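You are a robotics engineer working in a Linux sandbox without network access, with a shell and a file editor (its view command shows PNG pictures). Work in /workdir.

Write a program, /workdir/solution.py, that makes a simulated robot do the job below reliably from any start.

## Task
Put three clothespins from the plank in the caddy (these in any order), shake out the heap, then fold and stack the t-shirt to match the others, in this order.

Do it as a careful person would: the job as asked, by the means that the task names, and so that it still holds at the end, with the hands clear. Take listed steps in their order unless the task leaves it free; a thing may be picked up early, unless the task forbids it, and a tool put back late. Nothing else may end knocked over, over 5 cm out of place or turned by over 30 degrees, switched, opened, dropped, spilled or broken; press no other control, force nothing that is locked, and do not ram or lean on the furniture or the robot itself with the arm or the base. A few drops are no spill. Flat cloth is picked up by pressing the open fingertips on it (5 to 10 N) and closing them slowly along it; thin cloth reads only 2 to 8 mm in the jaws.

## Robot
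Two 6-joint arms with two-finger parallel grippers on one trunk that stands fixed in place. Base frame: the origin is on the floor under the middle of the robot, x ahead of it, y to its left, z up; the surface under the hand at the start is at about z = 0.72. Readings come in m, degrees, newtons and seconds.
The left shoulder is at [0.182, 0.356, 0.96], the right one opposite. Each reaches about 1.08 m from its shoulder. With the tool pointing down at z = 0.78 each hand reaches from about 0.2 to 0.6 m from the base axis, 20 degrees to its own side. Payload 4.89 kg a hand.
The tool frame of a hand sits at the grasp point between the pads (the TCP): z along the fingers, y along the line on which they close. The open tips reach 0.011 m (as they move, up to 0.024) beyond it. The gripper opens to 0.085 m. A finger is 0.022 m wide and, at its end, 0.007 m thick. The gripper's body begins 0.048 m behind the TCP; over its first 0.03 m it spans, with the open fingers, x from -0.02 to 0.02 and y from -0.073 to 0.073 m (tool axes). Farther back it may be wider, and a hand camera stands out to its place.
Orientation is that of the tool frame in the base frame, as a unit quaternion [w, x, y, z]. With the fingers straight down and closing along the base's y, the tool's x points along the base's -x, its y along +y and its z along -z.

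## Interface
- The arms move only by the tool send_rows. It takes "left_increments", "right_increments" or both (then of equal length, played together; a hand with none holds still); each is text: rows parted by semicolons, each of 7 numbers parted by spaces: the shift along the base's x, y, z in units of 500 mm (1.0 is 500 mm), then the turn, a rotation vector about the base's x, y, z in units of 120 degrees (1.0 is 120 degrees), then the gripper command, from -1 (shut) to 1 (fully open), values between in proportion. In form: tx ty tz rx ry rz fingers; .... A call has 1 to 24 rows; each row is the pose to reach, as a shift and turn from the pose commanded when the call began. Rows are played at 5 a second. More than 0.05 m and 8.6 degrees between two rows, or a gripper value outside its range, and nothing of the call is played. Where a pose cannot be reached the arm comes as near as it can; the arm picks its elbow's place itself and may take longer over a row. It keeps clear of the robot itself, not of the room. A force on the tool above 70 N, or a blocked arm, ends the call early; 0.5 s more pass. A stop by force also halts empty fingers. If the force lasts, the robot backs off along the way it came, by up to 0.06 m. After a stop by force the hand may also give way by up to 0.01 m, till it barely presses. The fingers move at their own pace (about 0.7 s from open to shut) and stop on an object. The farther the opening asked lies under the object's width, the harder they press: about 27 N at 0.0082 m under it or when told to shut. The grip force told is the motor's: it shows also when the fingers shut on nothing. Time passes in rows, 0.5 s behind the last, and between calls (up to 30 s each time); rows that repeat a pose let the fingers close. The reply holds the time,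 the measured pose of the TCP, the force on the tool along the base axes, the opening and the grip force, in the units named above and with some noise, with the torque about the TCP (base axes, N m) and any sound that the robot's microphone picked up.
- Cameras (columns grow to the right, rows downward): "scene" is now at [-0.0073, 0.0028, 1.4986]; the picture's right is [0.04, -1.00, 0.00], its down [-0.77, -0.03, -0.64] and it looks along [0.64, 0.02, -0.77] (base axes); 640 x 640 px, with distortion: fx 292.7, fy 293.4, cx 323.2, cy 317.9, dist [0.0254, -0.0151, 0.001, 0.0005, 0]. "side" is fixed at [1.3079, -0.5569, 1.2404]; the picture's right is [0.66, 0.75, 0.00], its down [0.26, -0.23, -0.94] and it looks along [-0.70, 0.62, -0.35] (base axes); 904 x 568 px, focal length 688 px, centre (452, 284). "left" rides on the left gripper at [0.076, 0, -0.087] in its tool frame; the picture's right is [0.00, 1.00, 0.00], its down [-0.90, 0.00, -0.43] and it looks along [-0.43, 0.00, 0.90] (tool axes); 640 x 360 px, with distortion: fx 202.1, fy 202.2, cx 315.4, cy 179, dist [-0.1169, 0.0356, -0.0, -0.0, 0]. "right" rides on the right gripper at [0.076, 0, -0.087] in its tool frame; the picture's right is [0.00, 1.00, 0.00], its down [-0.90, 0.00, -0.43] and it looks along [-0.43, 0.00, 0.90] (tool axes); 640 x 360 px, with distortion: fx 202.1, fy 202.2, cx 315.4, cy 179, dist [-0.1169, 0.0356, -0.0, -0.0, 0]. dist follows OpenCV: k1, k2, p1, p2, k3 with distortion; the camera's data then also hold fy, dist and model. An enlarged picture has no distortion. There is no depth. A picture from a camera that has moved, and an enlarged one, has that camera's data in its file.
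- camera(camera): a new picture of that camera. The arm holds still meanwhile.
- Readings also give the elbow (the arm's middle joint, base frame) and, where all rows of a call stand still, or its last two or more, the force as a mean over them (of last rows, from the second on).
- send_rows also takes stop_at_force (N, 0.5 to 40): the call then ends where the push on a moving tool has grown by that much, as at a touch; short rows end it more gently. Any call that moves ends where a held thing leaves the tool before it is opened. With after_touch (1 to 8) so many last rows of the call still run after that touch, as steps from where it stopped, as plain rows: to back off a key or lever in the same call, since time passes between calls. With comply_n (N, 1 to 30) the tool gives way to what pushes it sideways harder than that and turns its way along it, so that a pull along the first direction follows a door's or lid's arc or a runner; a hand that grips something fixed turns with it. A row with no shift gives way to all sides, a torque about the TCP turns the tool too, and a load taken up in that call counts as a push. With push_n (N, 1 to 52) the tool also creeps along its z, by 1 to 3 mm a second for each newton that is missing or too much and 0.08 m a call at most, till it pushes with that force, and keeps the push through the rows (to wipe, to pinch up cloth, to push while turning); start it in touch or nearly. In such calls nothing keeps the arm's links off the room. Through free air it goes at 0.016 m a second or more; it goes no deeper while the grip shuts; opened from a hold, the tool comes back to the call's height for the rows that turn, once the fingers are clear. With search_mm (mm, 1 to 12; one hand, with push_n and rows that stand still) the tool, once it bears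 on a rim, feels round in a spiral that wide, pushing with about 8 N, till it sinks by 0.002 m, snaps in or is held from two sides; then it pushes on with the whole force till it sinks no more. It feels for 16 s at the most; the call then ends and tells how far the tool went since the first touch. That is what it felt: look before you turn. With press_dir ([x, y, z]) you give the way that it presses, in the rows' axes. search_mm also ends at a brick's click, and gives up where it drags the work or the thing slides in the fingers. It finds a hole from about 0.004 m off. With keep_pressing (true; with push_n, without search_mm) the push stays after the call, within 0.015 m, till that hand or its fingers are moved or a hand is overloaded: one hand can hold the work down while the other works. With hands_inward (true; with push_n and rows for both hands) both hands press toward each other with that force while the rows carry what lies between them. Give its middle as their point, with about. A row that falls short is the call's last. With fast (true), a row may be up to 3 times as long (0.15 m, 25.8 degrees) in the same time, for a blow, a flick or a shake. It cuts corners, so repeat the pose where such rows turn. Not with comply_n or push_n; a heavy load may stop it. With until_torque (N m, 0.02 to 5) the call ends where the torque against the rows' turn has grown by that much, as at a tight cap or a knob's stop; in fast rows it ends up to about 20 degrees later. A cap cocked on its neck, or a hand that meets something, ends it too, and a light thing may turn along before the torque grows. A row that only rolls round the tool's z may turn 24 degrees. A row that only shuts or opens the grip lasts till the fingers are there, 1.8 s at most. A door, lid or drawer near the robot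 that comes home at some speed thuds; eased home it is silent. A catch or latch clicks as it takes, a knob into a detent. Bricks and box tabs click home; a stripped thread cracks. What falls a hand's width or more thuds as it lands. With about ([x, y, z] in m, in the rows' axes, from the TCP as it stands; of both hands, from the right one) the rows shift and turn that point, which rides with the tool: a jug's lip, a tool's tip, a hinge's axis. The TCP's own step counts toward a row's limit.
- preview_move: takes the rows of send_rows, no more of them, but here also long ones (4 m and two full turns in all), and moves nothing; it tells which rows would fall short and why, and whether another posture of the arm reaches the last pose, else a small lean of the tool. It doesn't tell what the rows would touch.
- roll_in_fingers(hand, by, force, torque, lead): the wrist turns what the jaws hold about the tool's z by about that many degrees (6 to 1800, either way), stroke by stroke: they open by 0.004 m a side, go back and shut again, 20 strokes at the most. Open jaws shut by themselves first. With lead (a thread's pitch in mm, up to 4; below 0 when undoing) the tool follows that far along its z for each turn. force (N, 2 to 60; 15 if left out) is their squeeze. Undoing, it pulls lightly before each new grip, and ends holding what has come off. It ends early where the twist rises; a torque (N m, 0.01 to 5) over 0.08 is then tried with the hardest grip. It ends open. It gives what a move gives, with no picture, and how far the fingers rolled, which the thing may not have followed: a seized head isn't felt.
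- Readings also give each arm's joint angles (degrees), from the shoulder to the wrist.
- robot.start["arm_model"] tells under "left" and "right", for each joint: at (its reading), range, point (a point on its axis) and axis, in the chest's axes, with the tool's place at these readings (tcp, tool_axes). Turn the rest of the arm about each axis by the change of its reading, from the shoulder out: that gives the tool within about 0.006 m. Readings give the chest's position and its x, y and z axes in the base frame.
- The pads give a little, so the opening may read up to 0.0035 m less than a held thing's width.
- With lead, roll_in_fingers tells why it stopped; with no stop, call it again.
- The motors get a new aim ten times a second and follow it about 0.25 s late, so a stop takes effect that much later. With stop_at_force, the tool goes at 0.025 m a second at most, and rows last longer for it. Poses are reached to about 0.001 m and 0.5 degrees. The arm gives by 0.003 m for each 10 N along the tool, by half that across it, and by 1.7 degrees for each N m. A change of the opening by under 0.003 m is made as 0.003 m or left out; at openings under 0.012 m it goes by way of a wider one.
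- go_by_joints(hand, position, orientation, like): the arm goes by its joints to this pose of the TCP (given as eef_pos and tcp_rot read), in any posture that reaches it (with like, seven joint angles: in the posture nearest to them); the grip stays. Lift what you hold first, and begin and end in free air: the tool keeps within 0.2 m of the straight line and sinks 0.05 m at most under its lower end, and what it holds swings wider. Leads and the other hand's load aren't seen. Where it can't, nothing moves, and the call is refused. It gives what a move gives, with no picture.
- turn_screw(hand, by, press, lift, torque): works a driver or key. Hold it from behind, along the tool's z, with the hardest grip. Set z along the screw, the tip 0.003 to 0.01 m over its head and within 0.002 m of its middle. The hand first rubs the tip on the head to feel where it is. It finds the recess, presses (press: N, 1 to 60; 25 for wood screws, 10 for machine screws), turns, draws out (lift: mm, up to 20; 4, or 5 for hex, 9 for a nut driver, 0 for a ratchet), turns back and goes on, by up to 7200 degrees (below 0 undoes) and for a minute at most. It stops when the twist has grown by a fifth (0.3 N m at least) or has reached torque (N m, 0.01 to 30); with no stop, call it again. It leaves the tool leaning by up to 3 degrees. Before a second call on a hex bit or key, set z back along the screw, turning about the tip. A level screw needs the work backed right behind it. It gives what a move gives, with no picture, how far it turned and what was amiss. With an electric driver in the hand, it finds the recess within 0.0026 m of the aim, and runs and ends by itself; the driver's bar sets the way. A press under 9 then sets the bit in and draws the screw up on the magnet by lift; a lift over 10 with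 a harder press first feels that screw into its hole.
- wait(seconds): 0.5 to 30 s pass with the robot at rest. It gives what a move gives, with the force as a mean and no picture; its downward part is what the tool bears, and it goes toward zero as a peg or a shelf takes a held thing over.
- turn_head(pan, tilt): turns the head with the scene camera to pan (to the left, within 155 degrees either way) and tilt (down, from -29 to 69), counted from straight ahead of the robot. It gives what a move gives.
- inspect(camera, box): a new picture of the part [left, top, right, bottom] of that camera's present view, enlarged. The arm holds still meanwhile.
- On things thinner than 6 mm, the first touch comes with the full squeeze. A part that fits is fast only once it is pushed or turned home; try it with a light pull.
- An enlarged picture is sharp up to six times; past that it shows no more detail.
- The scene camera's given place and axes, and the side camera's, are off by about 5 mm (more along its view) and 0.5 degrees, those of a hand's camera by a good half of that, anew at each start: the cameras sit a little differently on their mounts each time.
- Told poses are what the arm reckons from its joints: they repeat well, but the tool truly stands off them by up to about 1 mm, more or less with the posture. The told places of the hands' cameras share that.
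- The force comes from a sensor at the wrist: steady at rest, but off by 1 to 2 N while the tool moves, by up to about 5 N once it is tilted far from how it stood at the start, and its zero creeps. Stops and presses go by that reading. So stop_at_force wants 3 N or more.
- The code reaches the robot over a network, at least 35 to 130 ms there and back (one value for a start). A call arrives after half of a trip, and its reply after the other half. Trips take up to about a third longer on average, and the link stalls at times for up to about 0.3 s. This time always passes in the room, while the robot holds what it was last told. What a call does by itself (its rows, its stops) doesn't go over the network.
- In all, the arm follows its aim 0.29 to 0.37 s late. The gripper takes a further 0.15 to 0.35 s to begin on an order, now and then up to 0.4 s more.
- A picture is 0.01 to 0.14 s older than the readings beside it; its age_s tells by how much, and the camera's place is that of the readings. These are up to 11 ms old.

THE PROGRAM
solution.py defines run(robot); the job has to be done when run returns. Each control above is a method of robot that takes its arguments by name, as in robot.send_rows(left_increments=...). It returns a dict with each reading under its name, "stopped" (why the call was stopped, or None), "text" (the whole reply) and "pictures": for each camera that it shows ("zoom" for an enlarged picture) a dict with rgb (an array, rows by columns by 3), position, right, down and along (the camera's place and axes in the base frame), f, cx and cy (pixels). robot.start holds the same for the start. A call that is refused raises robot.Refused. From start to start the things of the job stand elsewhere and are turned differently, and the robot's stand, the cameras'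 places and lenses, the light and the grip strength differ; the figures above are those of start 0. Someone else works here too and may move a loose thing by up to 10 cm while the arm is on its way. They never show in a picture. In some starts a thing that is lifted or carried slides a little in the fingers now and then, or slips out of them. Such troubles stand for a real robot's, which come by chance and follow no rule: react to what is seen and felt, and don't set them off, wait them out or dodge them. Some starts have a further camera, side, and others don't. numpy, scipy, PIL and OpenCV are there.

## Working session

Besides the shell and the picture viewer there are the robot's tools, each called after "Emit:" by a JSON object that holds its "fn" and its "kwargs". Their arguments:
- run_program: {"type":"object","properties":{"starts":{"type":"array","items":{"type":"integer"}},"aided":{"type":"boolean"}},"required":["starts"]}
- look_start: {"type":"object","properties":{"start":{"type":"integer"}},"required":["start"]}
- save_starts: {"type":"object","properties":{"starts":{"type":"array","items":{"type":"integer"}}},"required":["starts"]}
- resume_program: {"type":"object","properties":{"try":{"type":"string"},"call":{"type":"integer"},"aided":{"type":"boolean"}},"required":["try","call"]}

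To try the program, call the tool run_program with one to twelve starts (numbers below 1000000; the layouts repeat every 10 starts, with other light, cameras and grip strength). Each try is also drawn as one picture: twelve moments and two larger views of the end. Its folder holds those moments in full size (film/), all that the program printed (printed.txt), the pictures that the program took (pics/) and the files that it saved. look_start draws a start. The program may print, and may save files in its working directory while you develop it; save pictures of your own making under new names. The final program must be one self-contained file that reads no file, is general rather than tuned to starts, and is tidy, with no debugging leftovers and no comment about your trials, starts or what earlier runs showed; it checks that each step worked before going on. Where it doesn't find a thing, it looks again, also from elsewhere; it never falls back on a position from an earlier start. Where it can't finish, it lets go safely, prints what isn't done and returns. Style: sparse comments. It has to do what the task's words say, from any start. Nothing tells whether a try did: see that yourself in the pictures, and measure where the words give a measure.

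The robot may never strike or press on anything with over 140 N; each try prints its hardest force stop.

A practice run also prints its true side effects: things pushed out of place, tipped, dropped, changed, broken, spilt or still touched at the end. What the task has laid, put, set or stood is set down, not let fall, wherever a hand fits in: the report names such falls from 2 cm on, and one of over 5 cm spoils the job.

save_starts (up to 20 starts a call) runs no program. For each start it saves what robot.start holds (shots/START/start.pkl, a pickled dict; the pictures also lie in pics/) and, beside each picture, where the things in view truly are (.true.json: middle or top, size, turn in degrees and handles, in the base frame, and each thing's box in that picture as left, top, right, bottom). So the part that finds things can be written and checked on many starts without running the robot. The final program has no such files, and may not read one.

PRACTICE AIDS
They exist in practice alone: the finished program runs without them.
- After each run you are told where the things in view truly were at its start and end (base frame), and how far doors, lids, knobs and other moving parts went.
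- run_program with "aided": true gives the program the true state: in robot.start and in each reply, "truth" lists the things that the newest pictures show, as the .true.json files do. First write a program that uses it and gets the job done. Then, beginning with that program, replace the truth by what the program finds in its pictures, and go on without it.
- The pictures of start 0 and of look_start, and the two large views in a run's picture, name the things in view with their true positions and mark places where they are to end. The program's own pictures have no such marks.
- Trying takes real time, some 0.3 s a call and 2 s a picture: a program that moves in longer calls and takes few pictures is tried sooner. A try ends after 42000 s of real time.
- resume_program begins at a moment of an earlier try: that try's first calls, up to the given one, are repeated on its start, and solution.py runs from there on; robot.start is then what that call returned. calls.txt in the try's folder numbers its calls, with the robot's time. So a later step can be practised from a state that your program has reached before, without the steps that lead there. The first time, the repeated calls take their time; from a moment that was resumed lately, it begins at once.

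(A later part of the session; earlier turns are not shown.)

```bash
cd /workdir; cat src/b_see.py; cat src/d_shirt.py
```

```text
def project(picture, points):
    offset = points - np.array(picture['position'])
    depth = np.maximum(offset @ np.array(picture['along']), 1e-3)
    x, y = offset @ np.array(picture['right']) / depth, offset @ np.array(picture['down']) / depth
    if picture.get('dist') is not None:
        k1, k2, p1, p2, k3 = picture['dist']
        r2 = np.minimum(x * x + y * y, 6)
        scale = 1 + r2 * (k1 + r2 * (k2 + r2 * k3))
        x, y = x * scale + 2 * p1 * x * y + p2 * (r2 + 2 * x * x), y * scale + p1 * (r2 + 2 * y * y) + 2 * p2 * x * y
    return np.stack([picture['f'] * x + picture['cx'], picture.get('fy', picture['f']) * y + picture['cy']], -1)


def sample(picture, points):
    """The picture's colours at a grid of points; black outside it."""
    pixels = np.clip(project(picture, points), -9, 9999).astype(np.float32)
    return cv2.remap(picture['rgb'], pixels[..., 0], pixels[..., 1], cv2.INTER_LINEAR).astype(np.float32)


def redness(colours):
    return np.log((colours[..., 0] + 4) / (colours[..., 1] + 4))


def disc(size):
    return cv2.getStructuringElement(cv2.MORPH_ELLIPSE, (size, size))


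def opened(mask, size):
    return cv2.morphologyEx(mask.astype(np.uint8), cv2.MORPH_OPEN, disc(size)) > 0


def blobs(mask, least):
    """Connected parts of at least so many cells, the largest first."""
    count, labels, stats, _ = cv2.connectedComponentsWithStats(mask.astype(np.uint8))
    order = sorted(range(1, count), key=lambda i: -stats[i, cv2.CC_STAT_AREA])
    return [labels == i for i in order if stats[i, cv2.CC_STAT_AREA] >= least]


class Box:
    """A rectangle on the table."""

    def __init__(self, centre, along, length, width):
        self.centre, self.along, self.length, self.width = np.array(centre, float), np.array(along, float), length, width

    def local(self, points):
        offset = points - self.centre
        return np.stack([offset @ self.along, offset @ left_of(self.along)], -1)

    def at(self, ahead, aside=0.0):
        return self.centre + ahead * self.along + aside * left_of(self.along)

    def distance(self, points):
        """Below zero inside."""
        beyond = np.abs(self.local(points)) - [self.length / 2, self.width / 2]
        return norm(np.maximum(beyond, 0)) + np.minimum(beyond.max(-1), 0)

    def corners(self):
        return np.array([self.at(a * self.length / 2, b * self.width / 2) for a, b in ((1, 1), (1, -1), (-1, -1), (-1, 1))])


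class Grid:
    """Cells over a box, for looking at pictures from straight above."""

    def __init__(self, box, cell, margin=0.0):
        self.cell = cell
        ahead, aside = (np.arange(-size / 2 - margin, size / 2 + margin, cell) for size in (box.length, box.width))
        self.xy = box.at(ahead[:, None, None], aside[None, :, None])

    def warp(self, picture, z):
        return sample(picture, np.dstack([self.xy, np.full(self.xy.shape[:2], z)]))


def cloth_mask(colours):
    colours = cv2.GaussianBlur(colours, (0, 0), 0.8)
    red, lit = redness(colours), colours[..., 0] > 45
    if lit.sum() < 50:
        return lit
    return opened(lit & (red > np.percentile(red[lit], 25) + 0.29), 3)


def print_area(colours, mask, cell):
    """Area of lettering on the cloth: darker and less red than around it, as shadows in folds are not."""
    colours = cv2.GaussianBlur(colours, (0, 0), 0.7)
    inner = cv2.erode(cv2.morphologyEx(mask.astype(np.uint8), cv2.MORPH_CLOSE, disc(9)), disc(int(0.04 / cell) | 1)) > 0
    size = int(0.09 / cell) | 1
    around = cv2.medianBlur(np.clip(colours, 0, 255).astype(np.uint8), size).astype(np.float32)
    ink = (colours[..., 0] < 0.86 * around[..., 0]) & (redness(colours) < redness(around) - 0.025)
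    return (ink & inner).sum() * cell ** 2


def tip_of(points, score):
    """The point with the highest score, and the way from it into the cloth."""
    tip = points[np.argsort(score)[-6:]].mean(0)
    return tip, unit(points[norm(points - tip) < 0.07].mean(0) - tip)


def outline(local, ahead, half=0.015):
    """Right and left edge of a band across points in a garment's frame."""
    aside = local[np.abs(local[:, 0] - ahead) < half, 1]
    if len(aside) < 20:
        raise Trouble('the shirt is not where its outline should be')
    low, high = np.percentile(aside, [1, 99])
    return np.array([low, high]) + (high - low) * np.array([-0.01, 0.01])


def find_hem(points, width):
    """Best fit of a square end of this width, with its body away from the robot: its frame and score."""
    cell, depth = 0.006, 0.3
    ahead, aside = np.meshgrid(np.arange(-0.05, depth, cell), np.arange(-width / 2 - 0.05, width / 2 + 0.05, cell), indexing='ij')
    inward = np.minimum(ahead, width / 2 - np.abs(aside))
    inside, outside = (inward > 0.008) & (inward < 0.045), inward < -0.008
    template = (inside / inside.sum() - outside / outside.sum()).astype(np.float32)
    best = (-1, None)
    for angle in np.arange(-105, 106, 2.5):
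        frame = Box(points.mean(0), toward(angle), 0, 0)
        cells = np.clip(np.round(frame.local(points) / cell).astype(int) + 100, 0, 199)
        image = np.zeros((200, 200), np.float32)
        image[cells[:, 0], cells[:, 1]] = 1
        _, score, _, (column, row) = cv2.minMaxLoc(cv2.matchTemplate(image, template, cv2.TM_CCORR))
        if score > best[0]:
            middle = frame.at((row - 100) * cell - ahead[0, 0], (column - 100) * cell - aside[0, 0])
            best = (score, Box(middle, frame.along, 0, width))
    return best[1], best[0]


BODY_WIDTH, BODY_LENGTH, SLEEVE_SPAN, SLEEVE_AT = 0.475, 0.68, 0.69, 0.51
JAW = 0.046


class Shirt:
    """Shakes the heap out, lays it face down, folds it and stacks it."""

    def __init__(self, rig, scene):
        self.rig, self.scene = rig, scene
        self.outer = 'left' if scene.heap[1] > scene.pile.centre[1] else 'right'
        self.inner, self.side = OTHER[self.outer], SIDE[self.outer]
        table = scene.table
        self.near = table.centre[0] - table.length / 2
        self.end = table.centre[1] + self.side * table.width / 2
        blocked = np.vstack([scene.caddy.corners(), scene.plank.corners()])[:, 1]
        self.limit = self.side * (self.side * blocked).max()
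        self.middle = (self.end + self.limit) / 2
        self.grid = Grid(table, 0.003, 0.01)
        self.free = scene.pile.distance(self.grid.xy) > 0.07
        self.spot = self.plan_spot()
        self.points, self.ink = None, 0.0

    def plan_spot(self):
        """Middle of the hem and direction of a flat shirt that is clear of things and within reach."""
        scene = self.scene
        x, y, angle = (a.ravel() for a in np.meshgrid(self.near + np.arange(0.02, 0.2, 0.01),
                                                      self.middle + np.arange(-0.25, 0.25, 0.01), np.arange(-35, 36, 2.5)))
        hem, along = np.stack([x, y], -1), toward(angle)

        def at(ahead, aside):
            return hem + ahead * along + aside * left_of(along)

        def over(value):
            return np.maximum(value, 0)

        cost = 0.0004 * np.abs(angle) + 0.1 * x
        for hand, s in SIDE.items():
            for ahead in np.arange(0, 0.63, 0.05):
                edge = at(ahead, s * BODY_WIDTH / 2)
                cost += 2 * over(scene.table.distance(edge) + 0.025)
            cost += 0.5 * over(scene.table.distance(at(SLEEVE_AT, s * SLEEVE_SPAN / 2)) + 0.01)
            cost += 2 * over(0.36 - norm(at(0.03, -s * 0.085) - AXIS[hand]))
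            cost += 2 * over(scene.table.distance(at(BODY_LENGTH, s * 0.12)) + 0.02)
            cost += 2 * over(norm(at(BODY_LENGTH, s * 0.22) - AXIS[hand]) - 0.99)
            cost += over(norm(at(0.58, s * 0.1) - AXIS[hand]) - 0.95)
            cost += 4 * over(0.3 - norm(at(0, s * 0.22) - AXIS[hand]))
        cost += 2 * over(norm(at(0.33, 0) - AXIS[self.inner]) - 0.92)
        for thing, body_weight, sleeve_weight in ((scene.caddy, 4, 2), (scene.plank, 0.6, 0.1)):
            corners = thing.corners()
            rim = np.vstack([corners, (corners + np.roll(corners, 1, 0)) / 2])[:, None] - hem
            ahead, aside = (rim * along).sum(-1), -self.side * (rim * left_of(along)).sum(-1)
            sleeve = np.interp(ahead, [0.34, 0.39, SLEEVE_AT, 0.64, 0.72], [0, 0.27, SLEEVE_SPAN / 2, 0.24, 0])
            cost += body_weight * over((BODY_WIDTH / 2 + 0.03 - aside) * (ahead < 0.7)).max(0)
            cost += sleeve_weight * over(sleeve + 0.025 - aside).max(0)
        return Box(hem[cost.argmin()], along[cost.argmin()], 0, BODY_WIDTH)

    def see(self, hands, z=TABLE_Z + 0.004):
        """The cloth on the table, from the cameras of these hands."""
        mask, self.ink = False, 0.0
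        for hand in hands:
            colours = self.grid.warp(self.rig.picture(hand), z)
            seen = cloth_mask(colours) & self.free
            mask = mask | seen
            self.ink = max(self.ink, print_area(colours, seen, self.grid.cell))
        parts = blobs(mask, 400)
        if not parts:
            raise Trouble('the shirt is not in sight')
        self.points = self.grid.xy[parts[0]]
        return self.points

    def hover(self, hand, xy, yaw, height=0.3):
        """A pose from which the hand's camera has xy in the clear middle of its view."""
        yaw = self.rig.nearest_yaw(hand, yaw, xy)
        return to(xy + (0.05 - 0.1 * height) * toward(yaw), TABLE_Z + height, yaw, (0, 0), OPEN)

    def overview(self, centre, along, *before, spread=0.19, height=0.42, z=TABLE_Z + 0.004):
        """Both hands look down on the garment, each from its own side."""
        poses = {}
        for hand, s in SIDE.items():
            xy = centre + s * spread * left_of(along)
            xy = AXIS[hand] + unit(xy - AXIS[hand]) * min(norm(xy - AXIS[hand]), 0.86)
            poses[hand] = to(xy, TABLE_Z + height, heading(along) - 90 * s, (0, 0), OPEN)
        self.rig.move(*before, poses)
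        return self.see(HANDS, z)

    def pinch(self, edges, jaw=JAW, slack=20, sweep=True, depth=0.002, yaws=None):
        """Takes up cloth at {hand: (edge point, way into the cloth)}; tells whether every hand has some."""
        rig, poses, ways = self.rig, {}, {}
        turns = np.arange(-slack, slack + 1, 5.0)
        for hand, (edge, inward) in edges.items():
            xy = edge + (jaw / 2 - 0.007) * inward
            on_plank = self.scene.plank.distance(xy + np.outer([-0.5, 0, 0.5], inward) * jaw).min() < 0.008
            z = (self.scene.plank_z if on_plank else TABLE_Z) - depth
            if yaws:
                options, penalties = yaws[hand] + turns, 0.7 * np.abs(turns)
            else:
                options = (wrap(heading(inward) + 90, 180) + np.array([-180, 0, 180])[:, None] + turns).ravel()
                penalties = 0.7 * np.abs(np.tile(turns, 3)) + 0.1 * np.abs(options - rig.pose[hand][3])
            poses[hand], cost = grip_pose(hand, xy, z, options, penalties)
            if cost > 250:
                raise Trouble('the cloth is out of reach')
            closing = toward(poses[hand][3] + 90)
            ways[hand] = closing * np.sign(closing @ inward) * (jaw / 2 - 0.003) * sweep

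        def leg(up, share, gap, **options):
            return {h: to(p[:2] + share * ways[h], p[2] + up, p[3], p[4:6], gap) for h, p in poses.items()} | options

        # The hand follows the closing, so that the finger on the cloth stands still and the shirt stays put.
        rig.move(leg(0.09, 0, jaw), leg(0.045, 0, jaw), leg(0.018, 0, jaw), leg(0.006, 0, jaw), leg(0, 0, jaw, rows=2),
                 leg(0, 0.35, 0.65 * jaw), leg(0, 0.7, 0.3 * jaw), leg(0.001, 1, 0.01), leg(0.001, 1, 0), leg(0.001, 1, 0))
        return all(rig.holds(hand) for hand in edges)

    def let_go(self, hands, gap=0.05, up=0.08):
        """The legs that open these hands and lift them off."""
        return [{h: to(gap=gap) for h in hands}, {h: to(z=self.rig.pose[h][2] + up) for h in hands} | {'pace': 0.04}]

    def take(self, find, thickest=0.02, **options):
        """Pinches where find() says, with a new look and a firmer press after a miss."""
        for attempt in range(3):
            edges = find()
            looked = {hand: self.rig.pose[hand].copy() for hand in edges}
            if self.pinch(edges, depth=0.002 + 0.0012 * attempt, **options):
                if attempt or all(self.rig.gap(hand) < thickest for hand in edges):
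                    return
            self.rig.move(*self.let_go(edges), looked)
        raise Trouble('the fingers get no hold of the cloth')

    def pair(self, centre, across, width, z, yaws=None, **options):
        """Both hands on a line that runs from the right one to the left one."""
        return {hand: to(centre + s * width / 2 * across, z, yaws and yaws[hand], (0, 0)) for hand, s in SIDE.items()} | options

    def span(self):
        return norm(self.rig.pose['left'][:3] - self.rig.pose['right'][:3])

    def tauten(self, centre, across, z, width, most):
        """Draws the hands apart until the cloth between them is just taut; gives that width."""
        def tension():
            return (self.rig.force('right') - self.rig.force('left'))[:2] @ across / 2

        slack, step = tension(), 0.05
        while width < most:
            width, step = width + step, 0.03
            self.rig.move(self.pair(centre, across, width, z, rows=2))
            pull = tension() - slack
            if pull > 1.2:
                return width - min(max(pull - 2.5, 0) / 150, 0.04)
        return width

    @staticmethod
    def shake(leg, z, stroke=0.08):
        """Legs for two sharp strokes down from z and back."""
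        return [leg(z - down) for down in (stroke, 0, stroke, 0, 0)]

    def hang_up(self):
        """The outer hand lifts the heap by its farthest corner, shakes it and trails its lowest tip on the table."""
        rig, hand = self.rig, self.outer
        rig.move({hand: self.hover(hand, self.scene.heap, 0, 0.42)})

        def corner():
            points = self.see([hand], TABLE_Z + 0.015)
            score = norm(points - points.mean(0)) - np.maximum(norm(points - AXIS[hand]) - 0.95, 0)
            return {hand: tip_of(points, score - 5 * np.maximum(self.scene.table.distance(points) + 0.02, 0))}

        self.take(corner, jaw=0.06, slack=40, thickest=OPEN)
        top = np.array([self.near + 0.14, self.limit + self.side * 0.16])
        top[0] = max(top[0], AXIS[hand][0] + np.sqrt(max(0.5 ** 2 - (top[1] - AXIS[hand][1]) ** 2, 0)))
        way = unit(np.array([self.near + 0.66, self.end - self.side * 0.1]) - top)
        yaw = rig.nearest_yaw(hand, heading(top - AXIS[hand]), top)
        start = rig.pose[hand][:2]
        rig.move({hand: to(z=TABLE_Z + 0.06), 'pace': 0.03}, {hand: to(start + 0.3 * (top - start), 1.15), 'pace': CARRY},
                 {hand: to(top, 1.6, yaw, 45 * arm_plane(hand, top))}, *self.shake(lambda z: {hand: to(z=z)}, 1.6))
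        tip = top + 0.1 * way
        rig.move({hand: to(top + 0.1 * way, 1.49), 'pace': CARRY}, {hand: to(top + 0.35 * way, 1.31), 'pace': CARRY},
                 {hand: to(top + 0.58 * way, 1.2, tilt=20 * way), 'pace': CARRY},
                 {self.inner: self.hover(self.inner, tip, heading(way) + 90, 0.25)})

        def lowest():
            points = self.see([self.inner])
            return {self.inner: tip_of(points, -(points @ way))}

        self.take(lowest, slack=45, thickest=0.009)

    def open_diagonal(self):
        """Stretches the shirt between two opposite corners, lays it down and takes the corner that trails."""
        rig, outer, inner = self.rig, self.outer, self.inner
        across, y = np.array([0.0, 1.0]), self.middle + self.side * 0.03
        centre, width = np.array([self.near + 0.45, y]), min(self.span(), 0.66)
        yaws = {hand: rig.nearest_yaw(hand, 0, centre + s * 0.35 * across) for hand, s in SIDE.items()}
        rig.move({inner: to(z=TABLE_Z + 0.06), 'pace': 0.03}, self.pair(centre, across, width, 1.36, yaws),
                 *self.shake(lambda z: self.pair(centre, across, width, z), 1.36))
        width = self.tauten(centre, across, 1.36, width, 0.76)
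        first, last = np.array([self.near + 0.62, y]), np.array([self.near + 0.08, y])
        low = self.pair(last, across, width - 0.02, TABLE_Z + 0.04, pace=0.06)
        low[inner][2] += 0.1
        rig.move(*self.shake(lambda z: self.pair(centre, across, width, z), 1.36)[:-1],
                 self.pair(first, across, width, 1.24, pace=CARRY), low)
        far = np.array([self.near + 0.48, y - self.side * 0.05])
        rig.move(*self.let_go([outer]), {outer: self.hover(outer, far, 90, 0.28)})

        def trailing():
            points = self.see([outer])
            return {outer: tip_of(points, points @ toward(-12 * self.side))}

        self.take(trailing, slack=45, thickest=0.009)

    def front_shows(self, centre, across, width, z):
        """Whether the print of the hanging shirt faces the robot."""
        aside, drop = np.arange(-width / 2, width / 2 + 0.1, 0.003), np.arange(0.02, 0.5, 0.003)
        line = centre + self.side * aside[:, None] * across
        points = np.dstack([np.tile(line, (len(drop), 1, 1)), np.tile(z - drop[:, None], len(aside))])
        colours = sample(self.rig.picture('scene'), points)
        red = redness(colours)
        return print_area(colours, (red > np.median(red) - 0.2) & (colours[..., 0] > 35), 0.003) > 0.0006

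    def lay_by_side(self):
        """Lays the shirt, held along one side, face down and aslant, so that each hand can get at a hem corner."""
        rig = self.rig
        inward = min(-self.side * self.limit - 0.05, 0.66 - self.side * self.end, 0.3)
        slant = np.clip(np.degrees(np.arcsin(np.clip((inward + 0.23) / BODY_WIDTH, 0, 1))), 5, 28)
        along = toward(self.side * (90 - slant))
        across, outward = self.side * along, -self.side * left_of(along)
        far_corner = np.array([max(self.near + 0.05, 0.32) + BODY_WIDTH * outward[0] - 0.01, -self.side * inward])
        self.hem = Box(far_corner - BODY_WIDTH / 2 * outward, along, 0, BODY_WIDTH)
        width = self.span()
        far = far_corner + along * (width / 2 + 0.02)
        centre = far - 0.2 * outward
        yaws = {h: rig.nearest_yaw(h, heading(across), centre + s * width / 2 * across) for h, s in SIDE.items()}
        rig.move({self.outer: to(z=TABLE_Z + 0.06), 'pace': 0.03}, self.pair(centre, across, width - 0.04, 1.4, yaws),
                 *self.shake(lambda z: self.pair(centre, across, width - 0.04, z), 1.4))
        width = self.tauten(centre, across, 1.4, width - 0.04, 0.68)
        near = far - 0.45 * outward
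        first, last = (far + 0.04 * outward, near) if self.front_shows(centre, across, width, 1.4) else (near - 0.06 * outward, far)
        rig.move(*self.shake(lambda z: self.pair(centre, across, width, z), 1.4)[:-1],
                 self.pair(first, across, width, 1.27, pace=CARRY), self.pair(first, across, width, 1.22),
                 self.pair(last, across, width, TABLE_Z + 0.03, pace=0.06))
        self.overview(far_corner - 0.23 * outward + 0.2 * along, toward(self.side * 30), *self.let_go(HANDS))

    def hem_corners(self):
        hem, score = find_hem(self.points, BODY_WIDTH)
        if score < 0.6:
            raise Trouble('no hem to be seen')
        local, edges = hem.local(self.points), {}
        for hand, s in SIDE.items():
            close = norm(local - [0, s * BODY_WIDTH / 2]) < 0.1
            corner = self.points[close][np.argsort(local[close] @ [-1, s])[-4:]].mean(0)
            edges[hand] = (corner - s * 0.022 * left_of(hem.along) - 0.002 * hem.along, hem.along)
        return hem, edges

    def lay_by_hem(self):
        """Lifts the shirt by both hem corners, shakes it and lays it out flat with the hem toward the robot."""
        rig, spot = self.rig, self.spot
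        looks = iter([lambda: None, lambda: self.see(HANDS), lambda: self.see(HANDS)])

        def corners():
            next(looks)()
            return self.hem_corners()[1]

        angle = heading(self.hem_corners()[0].along)
        self.take(corners, slack=30, yaws={h: angle - 90 * s for h, s in SIDE.items()})
        across, width = left_of(spot.along), min(self.span() + 0.01, BODY_WIDTH - 0.025)
        yaws = {h: heading(spot.along) - 90 * s for h, s in SIDE.items()}
        centre, top = spot.at(0.42), TABLE_Z + BODY_LENGTH
        between = (rig.pose['left'][:2] + rig.pose['right'][:2] + 2 * centre) / 4
        rig.move({h: to(z=TABLE_Z + 0.06) for h in HANDS} | {'pace': 0.03},
                 self.pair(between, toward((angle + heading(spot.along)) / 2 + 90), width - 0.01, 1.15, pace=CARRY),
                 self.pair(centre, across, width, top + 0.13, yaws),
                 *self.shake(lambda z: self.pair(centre, across, width, z), top + 0.13))
        rig.move(self.pair(spot.at(BODY_LENGTH), across, width, top + 0.01, pace=0.06),
                 self.pair(spot.at(BODY_LENGTH - 0.08), across, width, top - 0.07, pace=LAY),
                 self.pair(spot.at(0.08), across, width, TABLE_Z + 0.06, pace=0.06),
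                 self.pair(spot.at(0.02), across, width, TABLE_Z + 0.015, pace=0.04))
        self.overview(spot.at(0.34), spot.along, *self.let_go(HANDS))

    def flat_frame(self):
        """The frame of the flat shirt, from the middle of its hem toward its collar; and its length."""
        hem, score = find_hem(self.points, BODY_WIDTH)
        local = hem.local(self.points)
        stations = np.arange(0.05, 0.38, 0.04)
        edges = np.array([outline(local, ahead) for ahead in stations])
        slope, offset = np.polyfit(stations, edges.mean(1), 1)
        frame = Box(hem.at(0, offset), unit(hem.at(1, slope) - hem.centre), 0, np.diff(edges).mean())
        local = frame.local(self.points)
        start = np.percentile(local[np.abs(local[:, 1]) < 0.14, 0], 0.5) - 0.003
        frame.centre = frame.at(start)
        frame.length = min(local[np.abs(local[:, 1] - s * 0.1) < 0.02, 0].max() for s in (1, -1)) - start
        return frame, score

    def turn_over(self, hand, end, height, tilt):
        """Legs that carry a pinched edge over in an arc."""
        start = self.rig.pose[hand]
        radius = norm(end - start[:2]) / 2
        legs = []
        for angle in np.linspace(0, np.pi, 5 + int(radius / 0.03))[1:]:
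            share = (1 - np.cos(angle)) / 2
            z = start[2] + share * (height - start[2]) + 0.72 * radius * np.sin(angle)
            legs.append({hand: to(start[:2] + share * (end - start[:2]), z, tilt=start[4:6] + share * (tilt - start[4:6]))})
        return legs

    def fold_in(self, frame, edges):
        """Pinches these edges and turns each over the fold line on its side."""
        rig, across, half = self.rig, left_of(frame.along), self.scene.pile.width / 2 - 0.004
        if not self.pinch(edges, slack=10):
            rig.move(*self.let_go(edges))
            return
        legs = []
        for hand, (edge, inward) in edges.items():
            s = SIDE[hand]
            ahead, aside = frame.local(edge + (JAW - 0.012) * inward)
            end = frame.at(ahead, s * (2 * half + 0.01) - aside)
            legs += self.turn_over(hand, end, TABLE_Z + 0.022, s * 15 * across)
            legs += [{hand: to()}, {hand: to(gap=0.04)}, {hand: to(z=TABLE_Z + 0.09), 'pace': 0.04},
                     {hand: to(frame.at(ahead, s * 0.25), TABLE_Z + 0.16, tilt=(0, 0))}]
        rig.move(*legs)

    def fold_sides(self, frame):
        across = left_of(frame.along)

        def hem_edges():
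            sides = outline(frame.local(self.points), 0.04)
            return {h: (frame.at(0.04, sides[int(s > 0)]), -s * across) for h, s in SIDE.items()
                    if s * sides[int(s > 0)] > self.scene.pile.width / 2 + 0.05}

        def sleeves():
            local, edges = frame.local(self.points), {}
            upper = local[:, 0] > 0.4
            for hand, s in SIDE.items():
                on_table = 5 * np.maximum(self.scene.table.distance(self.points[upper]) + 0.012, 0)
                tip, _ = tip_of(self.points[upper], s * local[upper, 1] - on_table - 0.1 * np.abs(local[upper, 0] - SLEEVE_AT))
                if s * frame.local(tip)[1] > self.scene.pile.width / 2 + 0.05:
                    edges[hand] = (tip, -s * across)
            return edges

        for find in self.fold_order(hem_edges, sleeves):
            edges = find()
            if edges:
                self.fold_in(frame, edges)
                self.overview(frame.at(0.34), frame.along, height=0.3)

    def fold_order(self, hem_edges, sleeves):
        return hem_edges, sleeves, hem_edges, sleeves

    def fold_up(self, frame):
        """Turns the hem end of the strip over toward the collar."""
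        rig, along = self.rig, frame.along
        looks = iter([lambda: None, lambda: self.see(HANDS), lambda: self.see(HANDS)])

        def corners():
            next(looks)()
            local, edges = frame.local(self.points), {}
            sides = outline(local, 0.05)
            for hand, s in SIDE.items():
                aside = sides[int(s > 0)] - s * 0.04
                edges[hand] = (frame.at(np.percentile(local[np.abs(local[:, 1] - aside) < 0.012, 0], 0.5), aside), along)
            self.grips = edges
            return edges

        self.take(corners, slack=0, yaws={h: heading(along) - 90 * s for h, s in SIDE.items()})
        local = frame.local(self.points)
        collar = np.mean([local[np.abs(local[:, 1] - s * 0.1) < 0.02, 0].max() for s in (1, -1)])
        fold = collar - (self.scene.pile.length - 0.005)
        arcs = []
        for hand in HANDS:
            held = frame.local(self.grips[hand][0])[0] + JAW - 0.012
            end = frame.at(2 * fold - held - 0.014, frame.local(rig.pose[hand][:2])[1])
            arcs.append(self.turn_over(hand, end, TABLE_Z + 0.04, -20 * along))
        count = min(map(len, arcs))
        rig.move(*[a | b for a, b in zip(arcs[0][-count:], arcs[1][-count:])], {h: to() for h in HANDS})
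        self.overview(frame.at(0.5), along, *self.let_go(HANDS, 0.04), height=0.3, z=TABLE_Z + 0.015)

    def stack(self, frame):
        """Lifts the folded shirt by its fold, and lays it on the pile collar first, which turns it face up."""
        rig, hand, pile, along = self.rig, self.inner, self.scene.pile, frame.along
        looks = iter([lambda: None, lambda: self.see(HANDS), lambda: self.see(HANDS)])
        turn = wrap(heading(pile.along) - heading(along))
        yaw = heading(along) - 90 * SIDE[hand]
        if abs(turn) > 90:
            turn = 180 * SIDE[hand] + wrap(turn + 180)

        def fold_edge():
            next(looks)()
            local = frame.local(self.points)
            start = np.percentile(local[:, 0], 1)
            aside = outline(local, start + 0.06).mean()
            self.length = np.percentile(local[:, 0], 99.5) - start
            return {hand: (frame.at(local[np.abs(local[:, 1] - aside) < 0.03, 0].min(), aside), along)}

        xy = np.array([0.5, self.end])
        park = to(xy, 1.15, heading(xy - AXIS[self.outer]) - 60 * self.side)
        rig.move({self.outer: park})
        self.take(fold_edge, jaw=0.06, slack=25, thickest=OPEN, yaws={hand: yaw})
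        length = self.length - 0.04
        start = rig.pose[hand].copy()
        legs = [{hand: to(start[:2] + length * (1 - np.cos(a)) * along, TABLE_Z + length * np.sin(a)), 'pace': LAY}
                for a in np.radians([20, 40, 60])]
        top = self.scene.pile_z
        first, last = pile.at(-pile.length / 2 - 0.02), pile.at(pile.length / 2 - 0.035)
        rig.move(*legs, {hand: to(start[:2] + 0.6 * length * along, top + length + 0.08, tilt=(0, 0)), 'pace': LAY},
                 {hand: to(first, yaw=start[3] + turn), 'pace': 0.07}, {hand: to(), 'rows': 3})
        rig.move({hand: to(first, top + length + 0.01), 'pace': 0.035},
                 {hand: to(last, top + 0.035, tilt=-25 * pile.along), 'pace': 0.035}, {hand: to()})
        back = -0.08 * finger_axis(rig.sent[hand][4:6])
        rig.move({hand: to(gap=0.05)}, {hand: to(last + back[:2], top + 0.045 + back[2]), 'pace': 0.03},
                 {hand: self.hover(hand, pile.at(-0.05), 90, 0.4)})

    def do(self):
        self.hang_up()
        self.open_diagonal()
        self.lay_by_side()
        self.lay_by_hem()
        frame, score = self.flat_frame()
        self.fold_sides(frame)
        self.fold_up(frame)
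        self.stack(frame)
```

```bash
cd /workdir; cat src/x_debug.py src/z_exp4.py; cat lib.py mont.py mk.sh; cat mock.py
```

```text
import time
def log(*a):
    with open('log.txt','a') as f: print(*a,file=f)
np.set_printoptions(precision=3,suppress=True,linewidth=200)
class Timed:
    def __init__(s,r): s.r=r; s.start=r.start; s.Refused=r.Refused; s.t=r.start.get('time_s',0); s.n=0; s.truth=r.start.get('truth',[]); s.k=0
    def __getattr__(s,k):
        def f(**kw):
            t=time.time(); o=getattr(s.r,k)(**kw); s.n+=1
            T=o.get('time_s',s.t); x=''
            if 'truth' in o and k in('camera','inspect'): s.truth=o['truth']
            if k=='send_rows':
                n=max(len(v.split(';')) for q,v in kw.items() if q.endswith('increments'))
                x='rows %d '%n+' '.join('%s %s F%s g%.4f/%.0f'%(h[0],np.array(o[h+'_eef_pos']),np.array(o[h+'_force']),o[h+'_finger_gap'],o[h+'_gripper_force']) for h in HANDS if h+'_increments' in kw)
                if o['stopped']: x+=' STOP '+o['stopped']
                tx=o.get('text','')
                for l in tx.split('\n'):
                    if any(w in l for w in('short','sound','heard','slow','nearest')): x+=' | '+l[:200]
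            log('  [%d %s w%.0f t%.1f+%.1f] %s'%(s.n,k[:4],time.time()-t,s.t,T-s.t,x)); s.t=T
            return o
        return f
def shirt_truth(r):
    for t in r.truth:
        if t['name']=='orange t-shirt': log('   truth',{k:v for k,v in t.items() if k not in('name','box')})
def snap(rig,tag,pts,cam='scene'):
    r=rig.robot; c=rig.picture(cam); uv=project(c,np.array(pts,float)); h,w=c['rgb'].shape[:2]
    lo=np.clip(uv.min(0)-5,0,[w-20,h-20]); hi=np.clip(uv.max(0)+5,20,[w,h])
    z=r.inspect(camera=cam,box=[int(lo[0]),int(lo[1]),int(hi[0]),int(hi[1])])['pictures']['zoom']
    r.k+=1; cv2.imwrite('d%02d_%s.jpg'%(r.k,tag),z['rgb'][...,::-1]); log('snap',r.k,tag); shirt_truth(r)
def trace(cls,*names):
    for n in names:
        def mk(n,f):
            def g(self,*a,**k):
                log('>',n,*[x for x in a if not callable(x) and not isinstance(x,Box)],k or ''); o=f(self,*a,**k)
                if o is not None: log('<',n,[vars(x) if isinstance(x,Box) else x for x in o] if isinstance(o,tuple) else o)
                return o
            return g
        setattr(cls,n,mk(n,getattr(cls,n)))
def debug_see():
    see=Shirt.see; pic=Rig.picture; keep=[]
    def picture(self,c):
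        p=pic(self,c); keep.append(p); return p
    Rig.picture=picture
    def see2(self,hands,z=TABLE_Z+0.004):
        keep.clear()
        try: return see(self,hands,z)
        finally:
            r=self.rig.robot; ims=[]
            if self.points is not None:
                m=np.zeros(self.grid.xy.shape[:2],np.uint8); ij=np.round((self.points-self.grid.xy[0,0])/self.grid.cell).astype(int).clip(0,np.array(m.shape)-1); m[ij[:,0],ij[:,1]]=1
                cs,_=cv2.findContours(m,cv2.RETR_LIST,cv2.CHAIN_APPROX_NONE)
                for p in keep:
                    im=self.grid.warp(p,z).astype(np.uint8)[...,::-1].copy(); cv2.drawContours(im,cs,-1,(0,160,0),1); im=im[::-1,::-1]
                    ims.append(im[:,-290:] if self.side<0 else im[:,:290])
                r.k+=1
                if ims: cv2.imwrite('d%02d_see.jpg'%r.k,np.vstack(ims))
                log('see',r.k,hands,'area %.3f ink %.5f'%(len(self.points)*self.grid.cell**2,self.ink)); shirt_truth(r)
    Shirt.see=see2
# heap, near, end, caddy, plank, pile
LAYOUTS={0:((.668,-.204),.31,-.39,(.521,.262,-140),(.85,.435,0),(.94,.73,2)),1:((.589,-.317),.21,-.5,(.489,.235,23),(.759,.293,-1),(.838,.592,0)),
2:((.626,-.714),.25,-.85,(.59,-.027,172),(.766,-.028,0),(.851,.253,4)),3:((.785,.112),.255,.31,(.655,-.36,-108),(.545,-.52,0),(.508,-.81,183)),
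4:((.687,-.353),.3,-.5,(.762,.195,64),(.86,.295,-4),(.925,.583,1)),5:((.586,-.268),.3,-.46,(.701,.299,126),(.85,.375,0),(.93,.655,0)),
6:((.784,.017),.26,.2,(.835,-.808,100),(.581,-.614,1),(.474,-.88,181)),7:((.627,-.486),.26,-.65,(.48,.06,-13),(.81,.16,5),(.84,.455,7)),
8:((.693,-.237),.31,-.39,(.458,.45,-15),(.834,.417,-6),(.92,.74,-5)),9:((.596,-.39),.22,-.5,(.617,.219,-69),(.764,.318,-7),(.812,.601,8))}
class Known:
    def __init__(s,k):
        h,n,e,c,p,q=LAYOUTS[k]; s.k=k; s.heap=np.array(h); s.table=Box((n+.415,e-np.sign(e)*.645),(1,0),.83,1.29)
        s.caddy=Box(c[:2],toward(c[2]),.13,.14); s.plank=Box(p[:2],toward(p[2]),.32,.15); s.pile=Box(q[:2],toward(q[2]),.372,.286); s.plank_z=.734; s.pile_z=.773
def layout(robot):
    c=[t for t in robot.start['truth'] if t['name']=='orange t-shirt'][0]['centre']
    return min(LAYOUTS,key=lambda k:np.hypot(*(np.array(LAYOUTS[k][0])-c[:2])))
def run(robot):
    k=layout(robot); robot=Timed(robot); rig=Rig(robot); scene=Known(k); S=Shirt(rig,scene)
    log('layout',k,'spot',vars(S.spot))
    debug_see(); trace(Shirt,'hang_up','open_diagonal','lay_by_side','lay_by_hem','flat_frame','fold_in','fold_up','stack','pinch','tauten','front_shows','hem_corners')
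    def zone(tag,z=1.4): snap(rig,tag,[[x,y,zz] for x in (S.near+.03,1.05) for y in (S.middle-.42,S.middle+.42) for zz in (TABLE_Z,z)])
    def pile(tag): snap(rig,tag,[[*c,zz] for c in scene.pile.corners() for zz in (0.68,1.25 if tag=='carry' else .9)])
    t=Shirt.tauten
    def t2(self,*a):
        w=t(self,*a); zone('taut'); return w
    Shirt.tauten=t2
    if k in (3,7): Shirt.fold_order=lambda self,a,b:(b,a,b,a)
    mv=Rig.move; st={'n':None}
    def move(self,*a,**kw):
        o=mv(self,*a,**kw)
        if st['n'] is not None and self.holds(S.inner):
            st['n']+=1
            if st['n']==2: pile('carry')
            if st['n']==3: pile('laid')
        return o
    Rig.move=move
    robot.turn_head(pan=float(heading(np.array([0.65,S.middle]))),tilt=42.)
    rig.move({S.inner:to((0.45,S.limit-S.side*0.3),1.1)})
    try:
        S.hang_up(); S.open_diagonal(); S.lay_by_side(); zone('side',.8)
        S.lay_by_hem(); zone('flat',.8)
        frame,score=S.flat_frame()
        if frame.length<0.62: S.lay_by_hem(); zone('flat',.8); frame,score=S.flat_frame()
        S.fold_sides(frame); zone('strip',.8)
        S.fold_up(frame); zone('folded',.8)
        robot.turn_head(pan=float(heading(scene.pile.centre))*0.7,tilt=42.)
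        st['n']=0; S.stack(frame); st['n']=None; pile('done')
        p=rig.picture(S.inner); g=Grid(scene.pile,0.001,0.08); cv2.imwrite('d99_top.jpg',g.warp(p,0.785).astype(np.uint8)[::-1,::-1,::-1])
    except Trouble as e:
        log('TROUBLE',e); print(e); zone('trouble')
    print(robot.t)
import numpy as np, cv2, json, pickle
def proj(c,P):
    P=np.asarray(P,float); d=P-np.asarray(c['position'])
    x=d@np.asarray(c['right']); y=d@np.asarray(c['down']); z=d@np.asarray(c['along'])
    z=np.where(z<1e-3,1e-3,z); x=x/z;y=y/z
    if c.get('dist') is not None:
        k1,k2,p1,p2,k3=c['dist']; r2=np.minimum(x*x+y*y,9)
        s=1+k1*r2+k2*r2**2+k3*r2**3
        x,y=x*s+2*p1*x*y+p2*(r2+2*x*x), y*s+p1*(r2+2*y*y)+2*p2*x*y
    return np.stack([c['f']*x+c['cx'],c.get('fy',c['f'])*y+c['cy']],-1)
def ortho(c,z=0.72,x0=0.1,x1=1.3,y0=-1.2,y1=1.0,res=0.0025):
    xs=np.arange(x1,x0,-res); ys=np.arange(y1,y0,-res)
    X,Y=np.meshgrid(xs,ys,indexing='ij')
    uv=proj(c,np.stack([X,Y,np.full_like(X,z)],-1)).astype(np.float32)
    return cv2.remap(c['rgb'],uv[...,0],uv[...,1],cv2.INTER_CUBIC)
def loadpic(p):
    c=json.load(open(p[:-4]+'.json')); c['rgb']=cv2.imread(p)[...,::-1].copy(); return c
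def grid(im,x1=1.3,y1=1.0,res=0.0025):
    im=im.copy()
    for x in np.arange(0.2,1.31,0.2):
        r=int((x1-x)/res); cv2.line(im,(0,r),(im.shape[1],r),(0,255,255),1); cv2.putText(im,'%.1f'%x,(0,r),0,.4,(255,255,255))
    for y in np.arange(-1.2,1.01,0.2):
        r=int((y1-y)/res); cv2.line(im,(r,0),(r,im.shape[0]),(0,255,255),1); cv2.putText(im,'%.1f'%y,(r,12),0,.4,(255,255,255))
    return im
import sys,cv2,numpy as np
def mont(files,out,cols=3,h=420):
    ims=[]
    for f in files:
        im=cv2.imread(f) if isinstance(f,str) else f
        im=cv2.resize(im,(int(im.shape[1]*h/im.shape[0]),h),interpolation=cv2.INTER_AREA)
        if isinstance(f,str): cv2.putText(im,f.split('/')[-1][:-4],(4,16),0,.55,(0,255,255),1,cv2.LINE_AA)
        ims.append(im)
    rows=[np.hstack(ims[i:i+cols]) for i in range(0,len(ims),cols)]
    W=max(r.shape[1] for r in rows)
    cv2.imwrite(out,np.vstack([np.pad(r,((0,0),(0,W-r.shape[1]),(0,0))) for r in rows]))
if __name__=='__main__':
    mont(sys.argv[3:],'v/m.jpg',int(sys.argv[1]),int(sys.argv[2]))
#!/bin/bash
cd /workdir/src; cat "$@" > ../solution.py
import pickle,json,sys,os,numpy as np,cv2,types
from scipy.spatial.transform import Rotation as Rot
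def load():
    m=types.ModuleType('sol'); exec(compile(open('/workdir/solution.py').read(),'/workdir/solution.py','exec'),m.__dict__); return m
def quat(q): return Rot.from_quat([q[1],q[2],q[3],q[0]])
def links(h,p,R):
    s=1 if h=='left' else -1; B=np.array([.06,.42*s,.96]); z=R.apply([0,0,1.]); C=p-.242*z; d=C-B
    phi=np.arctan2(d[1],d[0])+s*np.arcsin(.134/max(np.hypot(*d[:2]),.135)); r=np.array([np.cos(phi),np.sin(phi),0]); n=np.array([-r[1],r[0],0])
    k=np.cross(z,n); W=C-.1*k/np.linalg.norm(k); u=(W-B)@r; w=W[2]-B[2]; D=np.hypot(u,w)
    a=np.arctan2(w,u)+np.arccos(np.clip((.425**2+D*D-.392**2)/(2*.425*D),-1,1)); E=B+.425*(np.cos(a)*r+[0,0,np.sin(a)]); off=-s*n*.134
    segs=[(B-[0,0,.2],B+[0,0,.05],.075),(B+off,E+off,.062),(E+off,E,.06),(E,W-off,.048),(W-off*1.2,W+off*.3,.045),(W,C,.045),(C-.05*z,p-.09*z,.045),(p-.06*z-R.apply([0,.05,0]),p-.06*z+R.apply([0,.05,0]),.022),(p-.06*z,p+.015*z,.015),(p-.087*z,p-.087*z+R.apply([.076,0,0]),.022)]
    pts=np.array([[*(a+(b-a)*t),rr] for a,b,rr in segs for t in np.linspace(0,1,9)])
    return pts,D*np.sign(u+.05),np.degrees(phi)
class Mock:
    class Refused(Exception): pass
    def __init__(s,n):
        s.start=pickle.load(open(f'/workdir/shots/{n}/start.pkl','rb')); s.start['truth']=json.load(open(f'/workdir/shots/{n}/pics/000_scene.true.json'))['things']; s.st=dict(s.start); s.st['stopped']=None; s.n=0; s.tag=''
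    def send_rows(s,**kw):
        s.n+=1; T={}; n=0; msg={}
        for h in('left','right'):
            p0=np.array(s.st[h+'_eef_pos']);R0=quat(s.st[h+'_tcp_rot']); T[h]=[(p0,R0)]
            if h+'_increments' in kw:
                rows=np.array([[float(v) for v in r.split()] for r in kw[h+'_increments'].split(';')]); n=len(rows); assert n<=24 and np.isfinite(rows).all()
                k=3 if kw.get('fast') else 1
                for r in rows:
                    p=p0+r[:3]*.5;R=Rot.from_rotvec(r[3:6]*120,degrees=True)*R0; pp,RR=T[h][-1]
                    assert np.linalg.norm(p-pp)<=.05*k and np.degrees((R*RR.inv()).magnitude())<=8.6*k,(p,pp,np.degrees((R*RR.inv()).magnitude())); T[h].append((p,R))
                q=R.as_quat(); s.st[h+'_eef_pos']=list(p); s.st[h+'_tcp_rot']=[q[3],*q[:3]]; s.st[h+'_finger_gap']=max((rows[-1,6]+1)*.0425,.004)
        for i in range(1,n+1):
            L={}
            for h in T:
                p,R=T[h][min(i,len(T[h])-1)]; L[h],D,phi=links(h,p,R)
                if not .135<D<.815 and len(T[h])>1: msg['reach '+h]=(p.round(2),D.round(3))
                low=(L[h][9:,2]-L[h][9:,3]); low=np.delete(low,np.s_[63:72]).min()
                if low<.73: msg['low '+h]=round(low,3)
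                z=R.apply([0,0,1.]); nn=np.array([-np.sin(np.radians(phi)),np.cos(np.radians(phi)),0]); k=np.cross(z,nn); k/=np.linalg.norm(k); x=R.apply([1.,0,0])
                j6=np.degrees(np.arctan2(np.cross(k,-x)@z,k@-x))
                if abs(j6)>165: msg['j6 '+h]=round(j6)
                mast=np.hypot(L[h][:,0],L[h][:,1])-L[h][:,3]
                if mast.min()<.08: msg['mast '+h]=round(mast.min(),2)
            a,b=L['left'],L['right']; d=np.linalg.norm(a[:,None,:3]-b[None,:,:3],axis=-1)-a[:,None,3]-b[None,:,3]
            if d.min()<min(.045,msg.get('clear',(9,))[0]): ij=np.unravel_index(d.argmin(),d.shape); msg['clear']=(round(d.min(),3),int(ij[0]//9),int(ij[1]//9),i)
        if msg: print('  call',s.n,s.tag,msg)
        s.st['time_s']+=n*.2+.7
        return dict(s.st)
    def camera(s,camera): return {'pictures':s.start['pictures'],'truth':s.start['truth']}
    def inspect(s,camera,box): return {'pictures':{'zoom':s.start['pictures'][camera]},'truth':s.start['truth']}
    def __getattr__(s,k): return lambda **kw: dict(s.st)
def fake(m,R):
    S=m.Shirt; st={'stage':None,'n':0}
    for name in('hang_up','open_diagonal','lay_by_side','lay_by_hem','fold_sides','fold_in','fold_up','stack'):
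        def mk(name,f):
            def g(self,*a,**k):
                if name=='fold_in': st['folds']=st.get('folds',[])+[float(a[0].local(list(a[1].values())[0][0])[0])]
                else: st['stage']=name; st['n']=0; R.tag=name
                return f(self,*a,**k)
            return g
        if hasattr(S,name): setattr(S,name,mk(name,getattr(S,name)))
    half=[(0,.237),(.43,.237),(.41,.27),(.51,.345),(.62,.235),(.68,.09)]
    def poly(B,h): return np.array([B.at(a,b) for a,b in h]+[B.at(a,-b) for a,b in h[::-1]])
    def see(self,hands,z=0):
        s=st['stage']; st['n']+=1; P=self.rig.pose; B=self.spot
        if s=='hang_up' and not self.rig.holds(self.outer):
            t=[t for t in R.start['truth'] if t['name']=='orange t-shirt'][0]; pl=np.array(t['corners'])[:,:2]
        elif s=='hang_up':
            w=m.unit(P[self.outer][4:6]); e=P[self.outer][:2]; pl=np.array([e-.47*w,e-.2*w+.08*m.left_of(w),e-.2*w-.08*m.left_of(w)])
        elif s=='open_diagonal':
            a=P[self.inner][:2]; pl=np.array([a,a+[0,self.side*.7],a+[.44,self.side*.3]])
        elif s=='lay_by_side':
            pl=poly(self.hem,half)
        elif s=='lay_by_hem': pl=poly(B,half)
        elif s=='fold_sides':
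            f=st.get('folds',[]); lo=.143 if any(x<.2 for x in f) else .237
            pl=poly(B,[(0,lo)]+([(.43,.143),(.66,.143),(.68,.09)] if any(x>.3 for x in f) else half[1:]))
        else: pl=poly(B,[(.31,.143),(.66,.143),(.68,.09)])
        g=self.grid; im=np.zeros(g.xy.shape[:2],np.uint8); cv2.fillPoly(im,[np.round((pl-g.xy[0,0])/g.cell).astype(np.int32)[:,::-1].copy()],1)
        self.points=g.xy[im>0]; self.ink=0.; return self.points
    S.see=see; S.front_shows=lambda self,*a: self.side<0
    ta=S.tauten
    def tauten(self,c,a,z,w,most): return ta(self,c,a,z,w,0.7 if most>.72 else w+.04)
    S.tauten=tauten
if __name__=='__main__':
    os.makedirs('/tmp/mock',exist_ok=True); os.chdir('/tmp/mock')
    for n in sys.argv[1:]:
        print('start',n); os.system('rm -f /tmp/mock/*'); m=load(); R=Mock(n); fake(m,R); m.run(R); print(open('log.txt').readline().strip())
```

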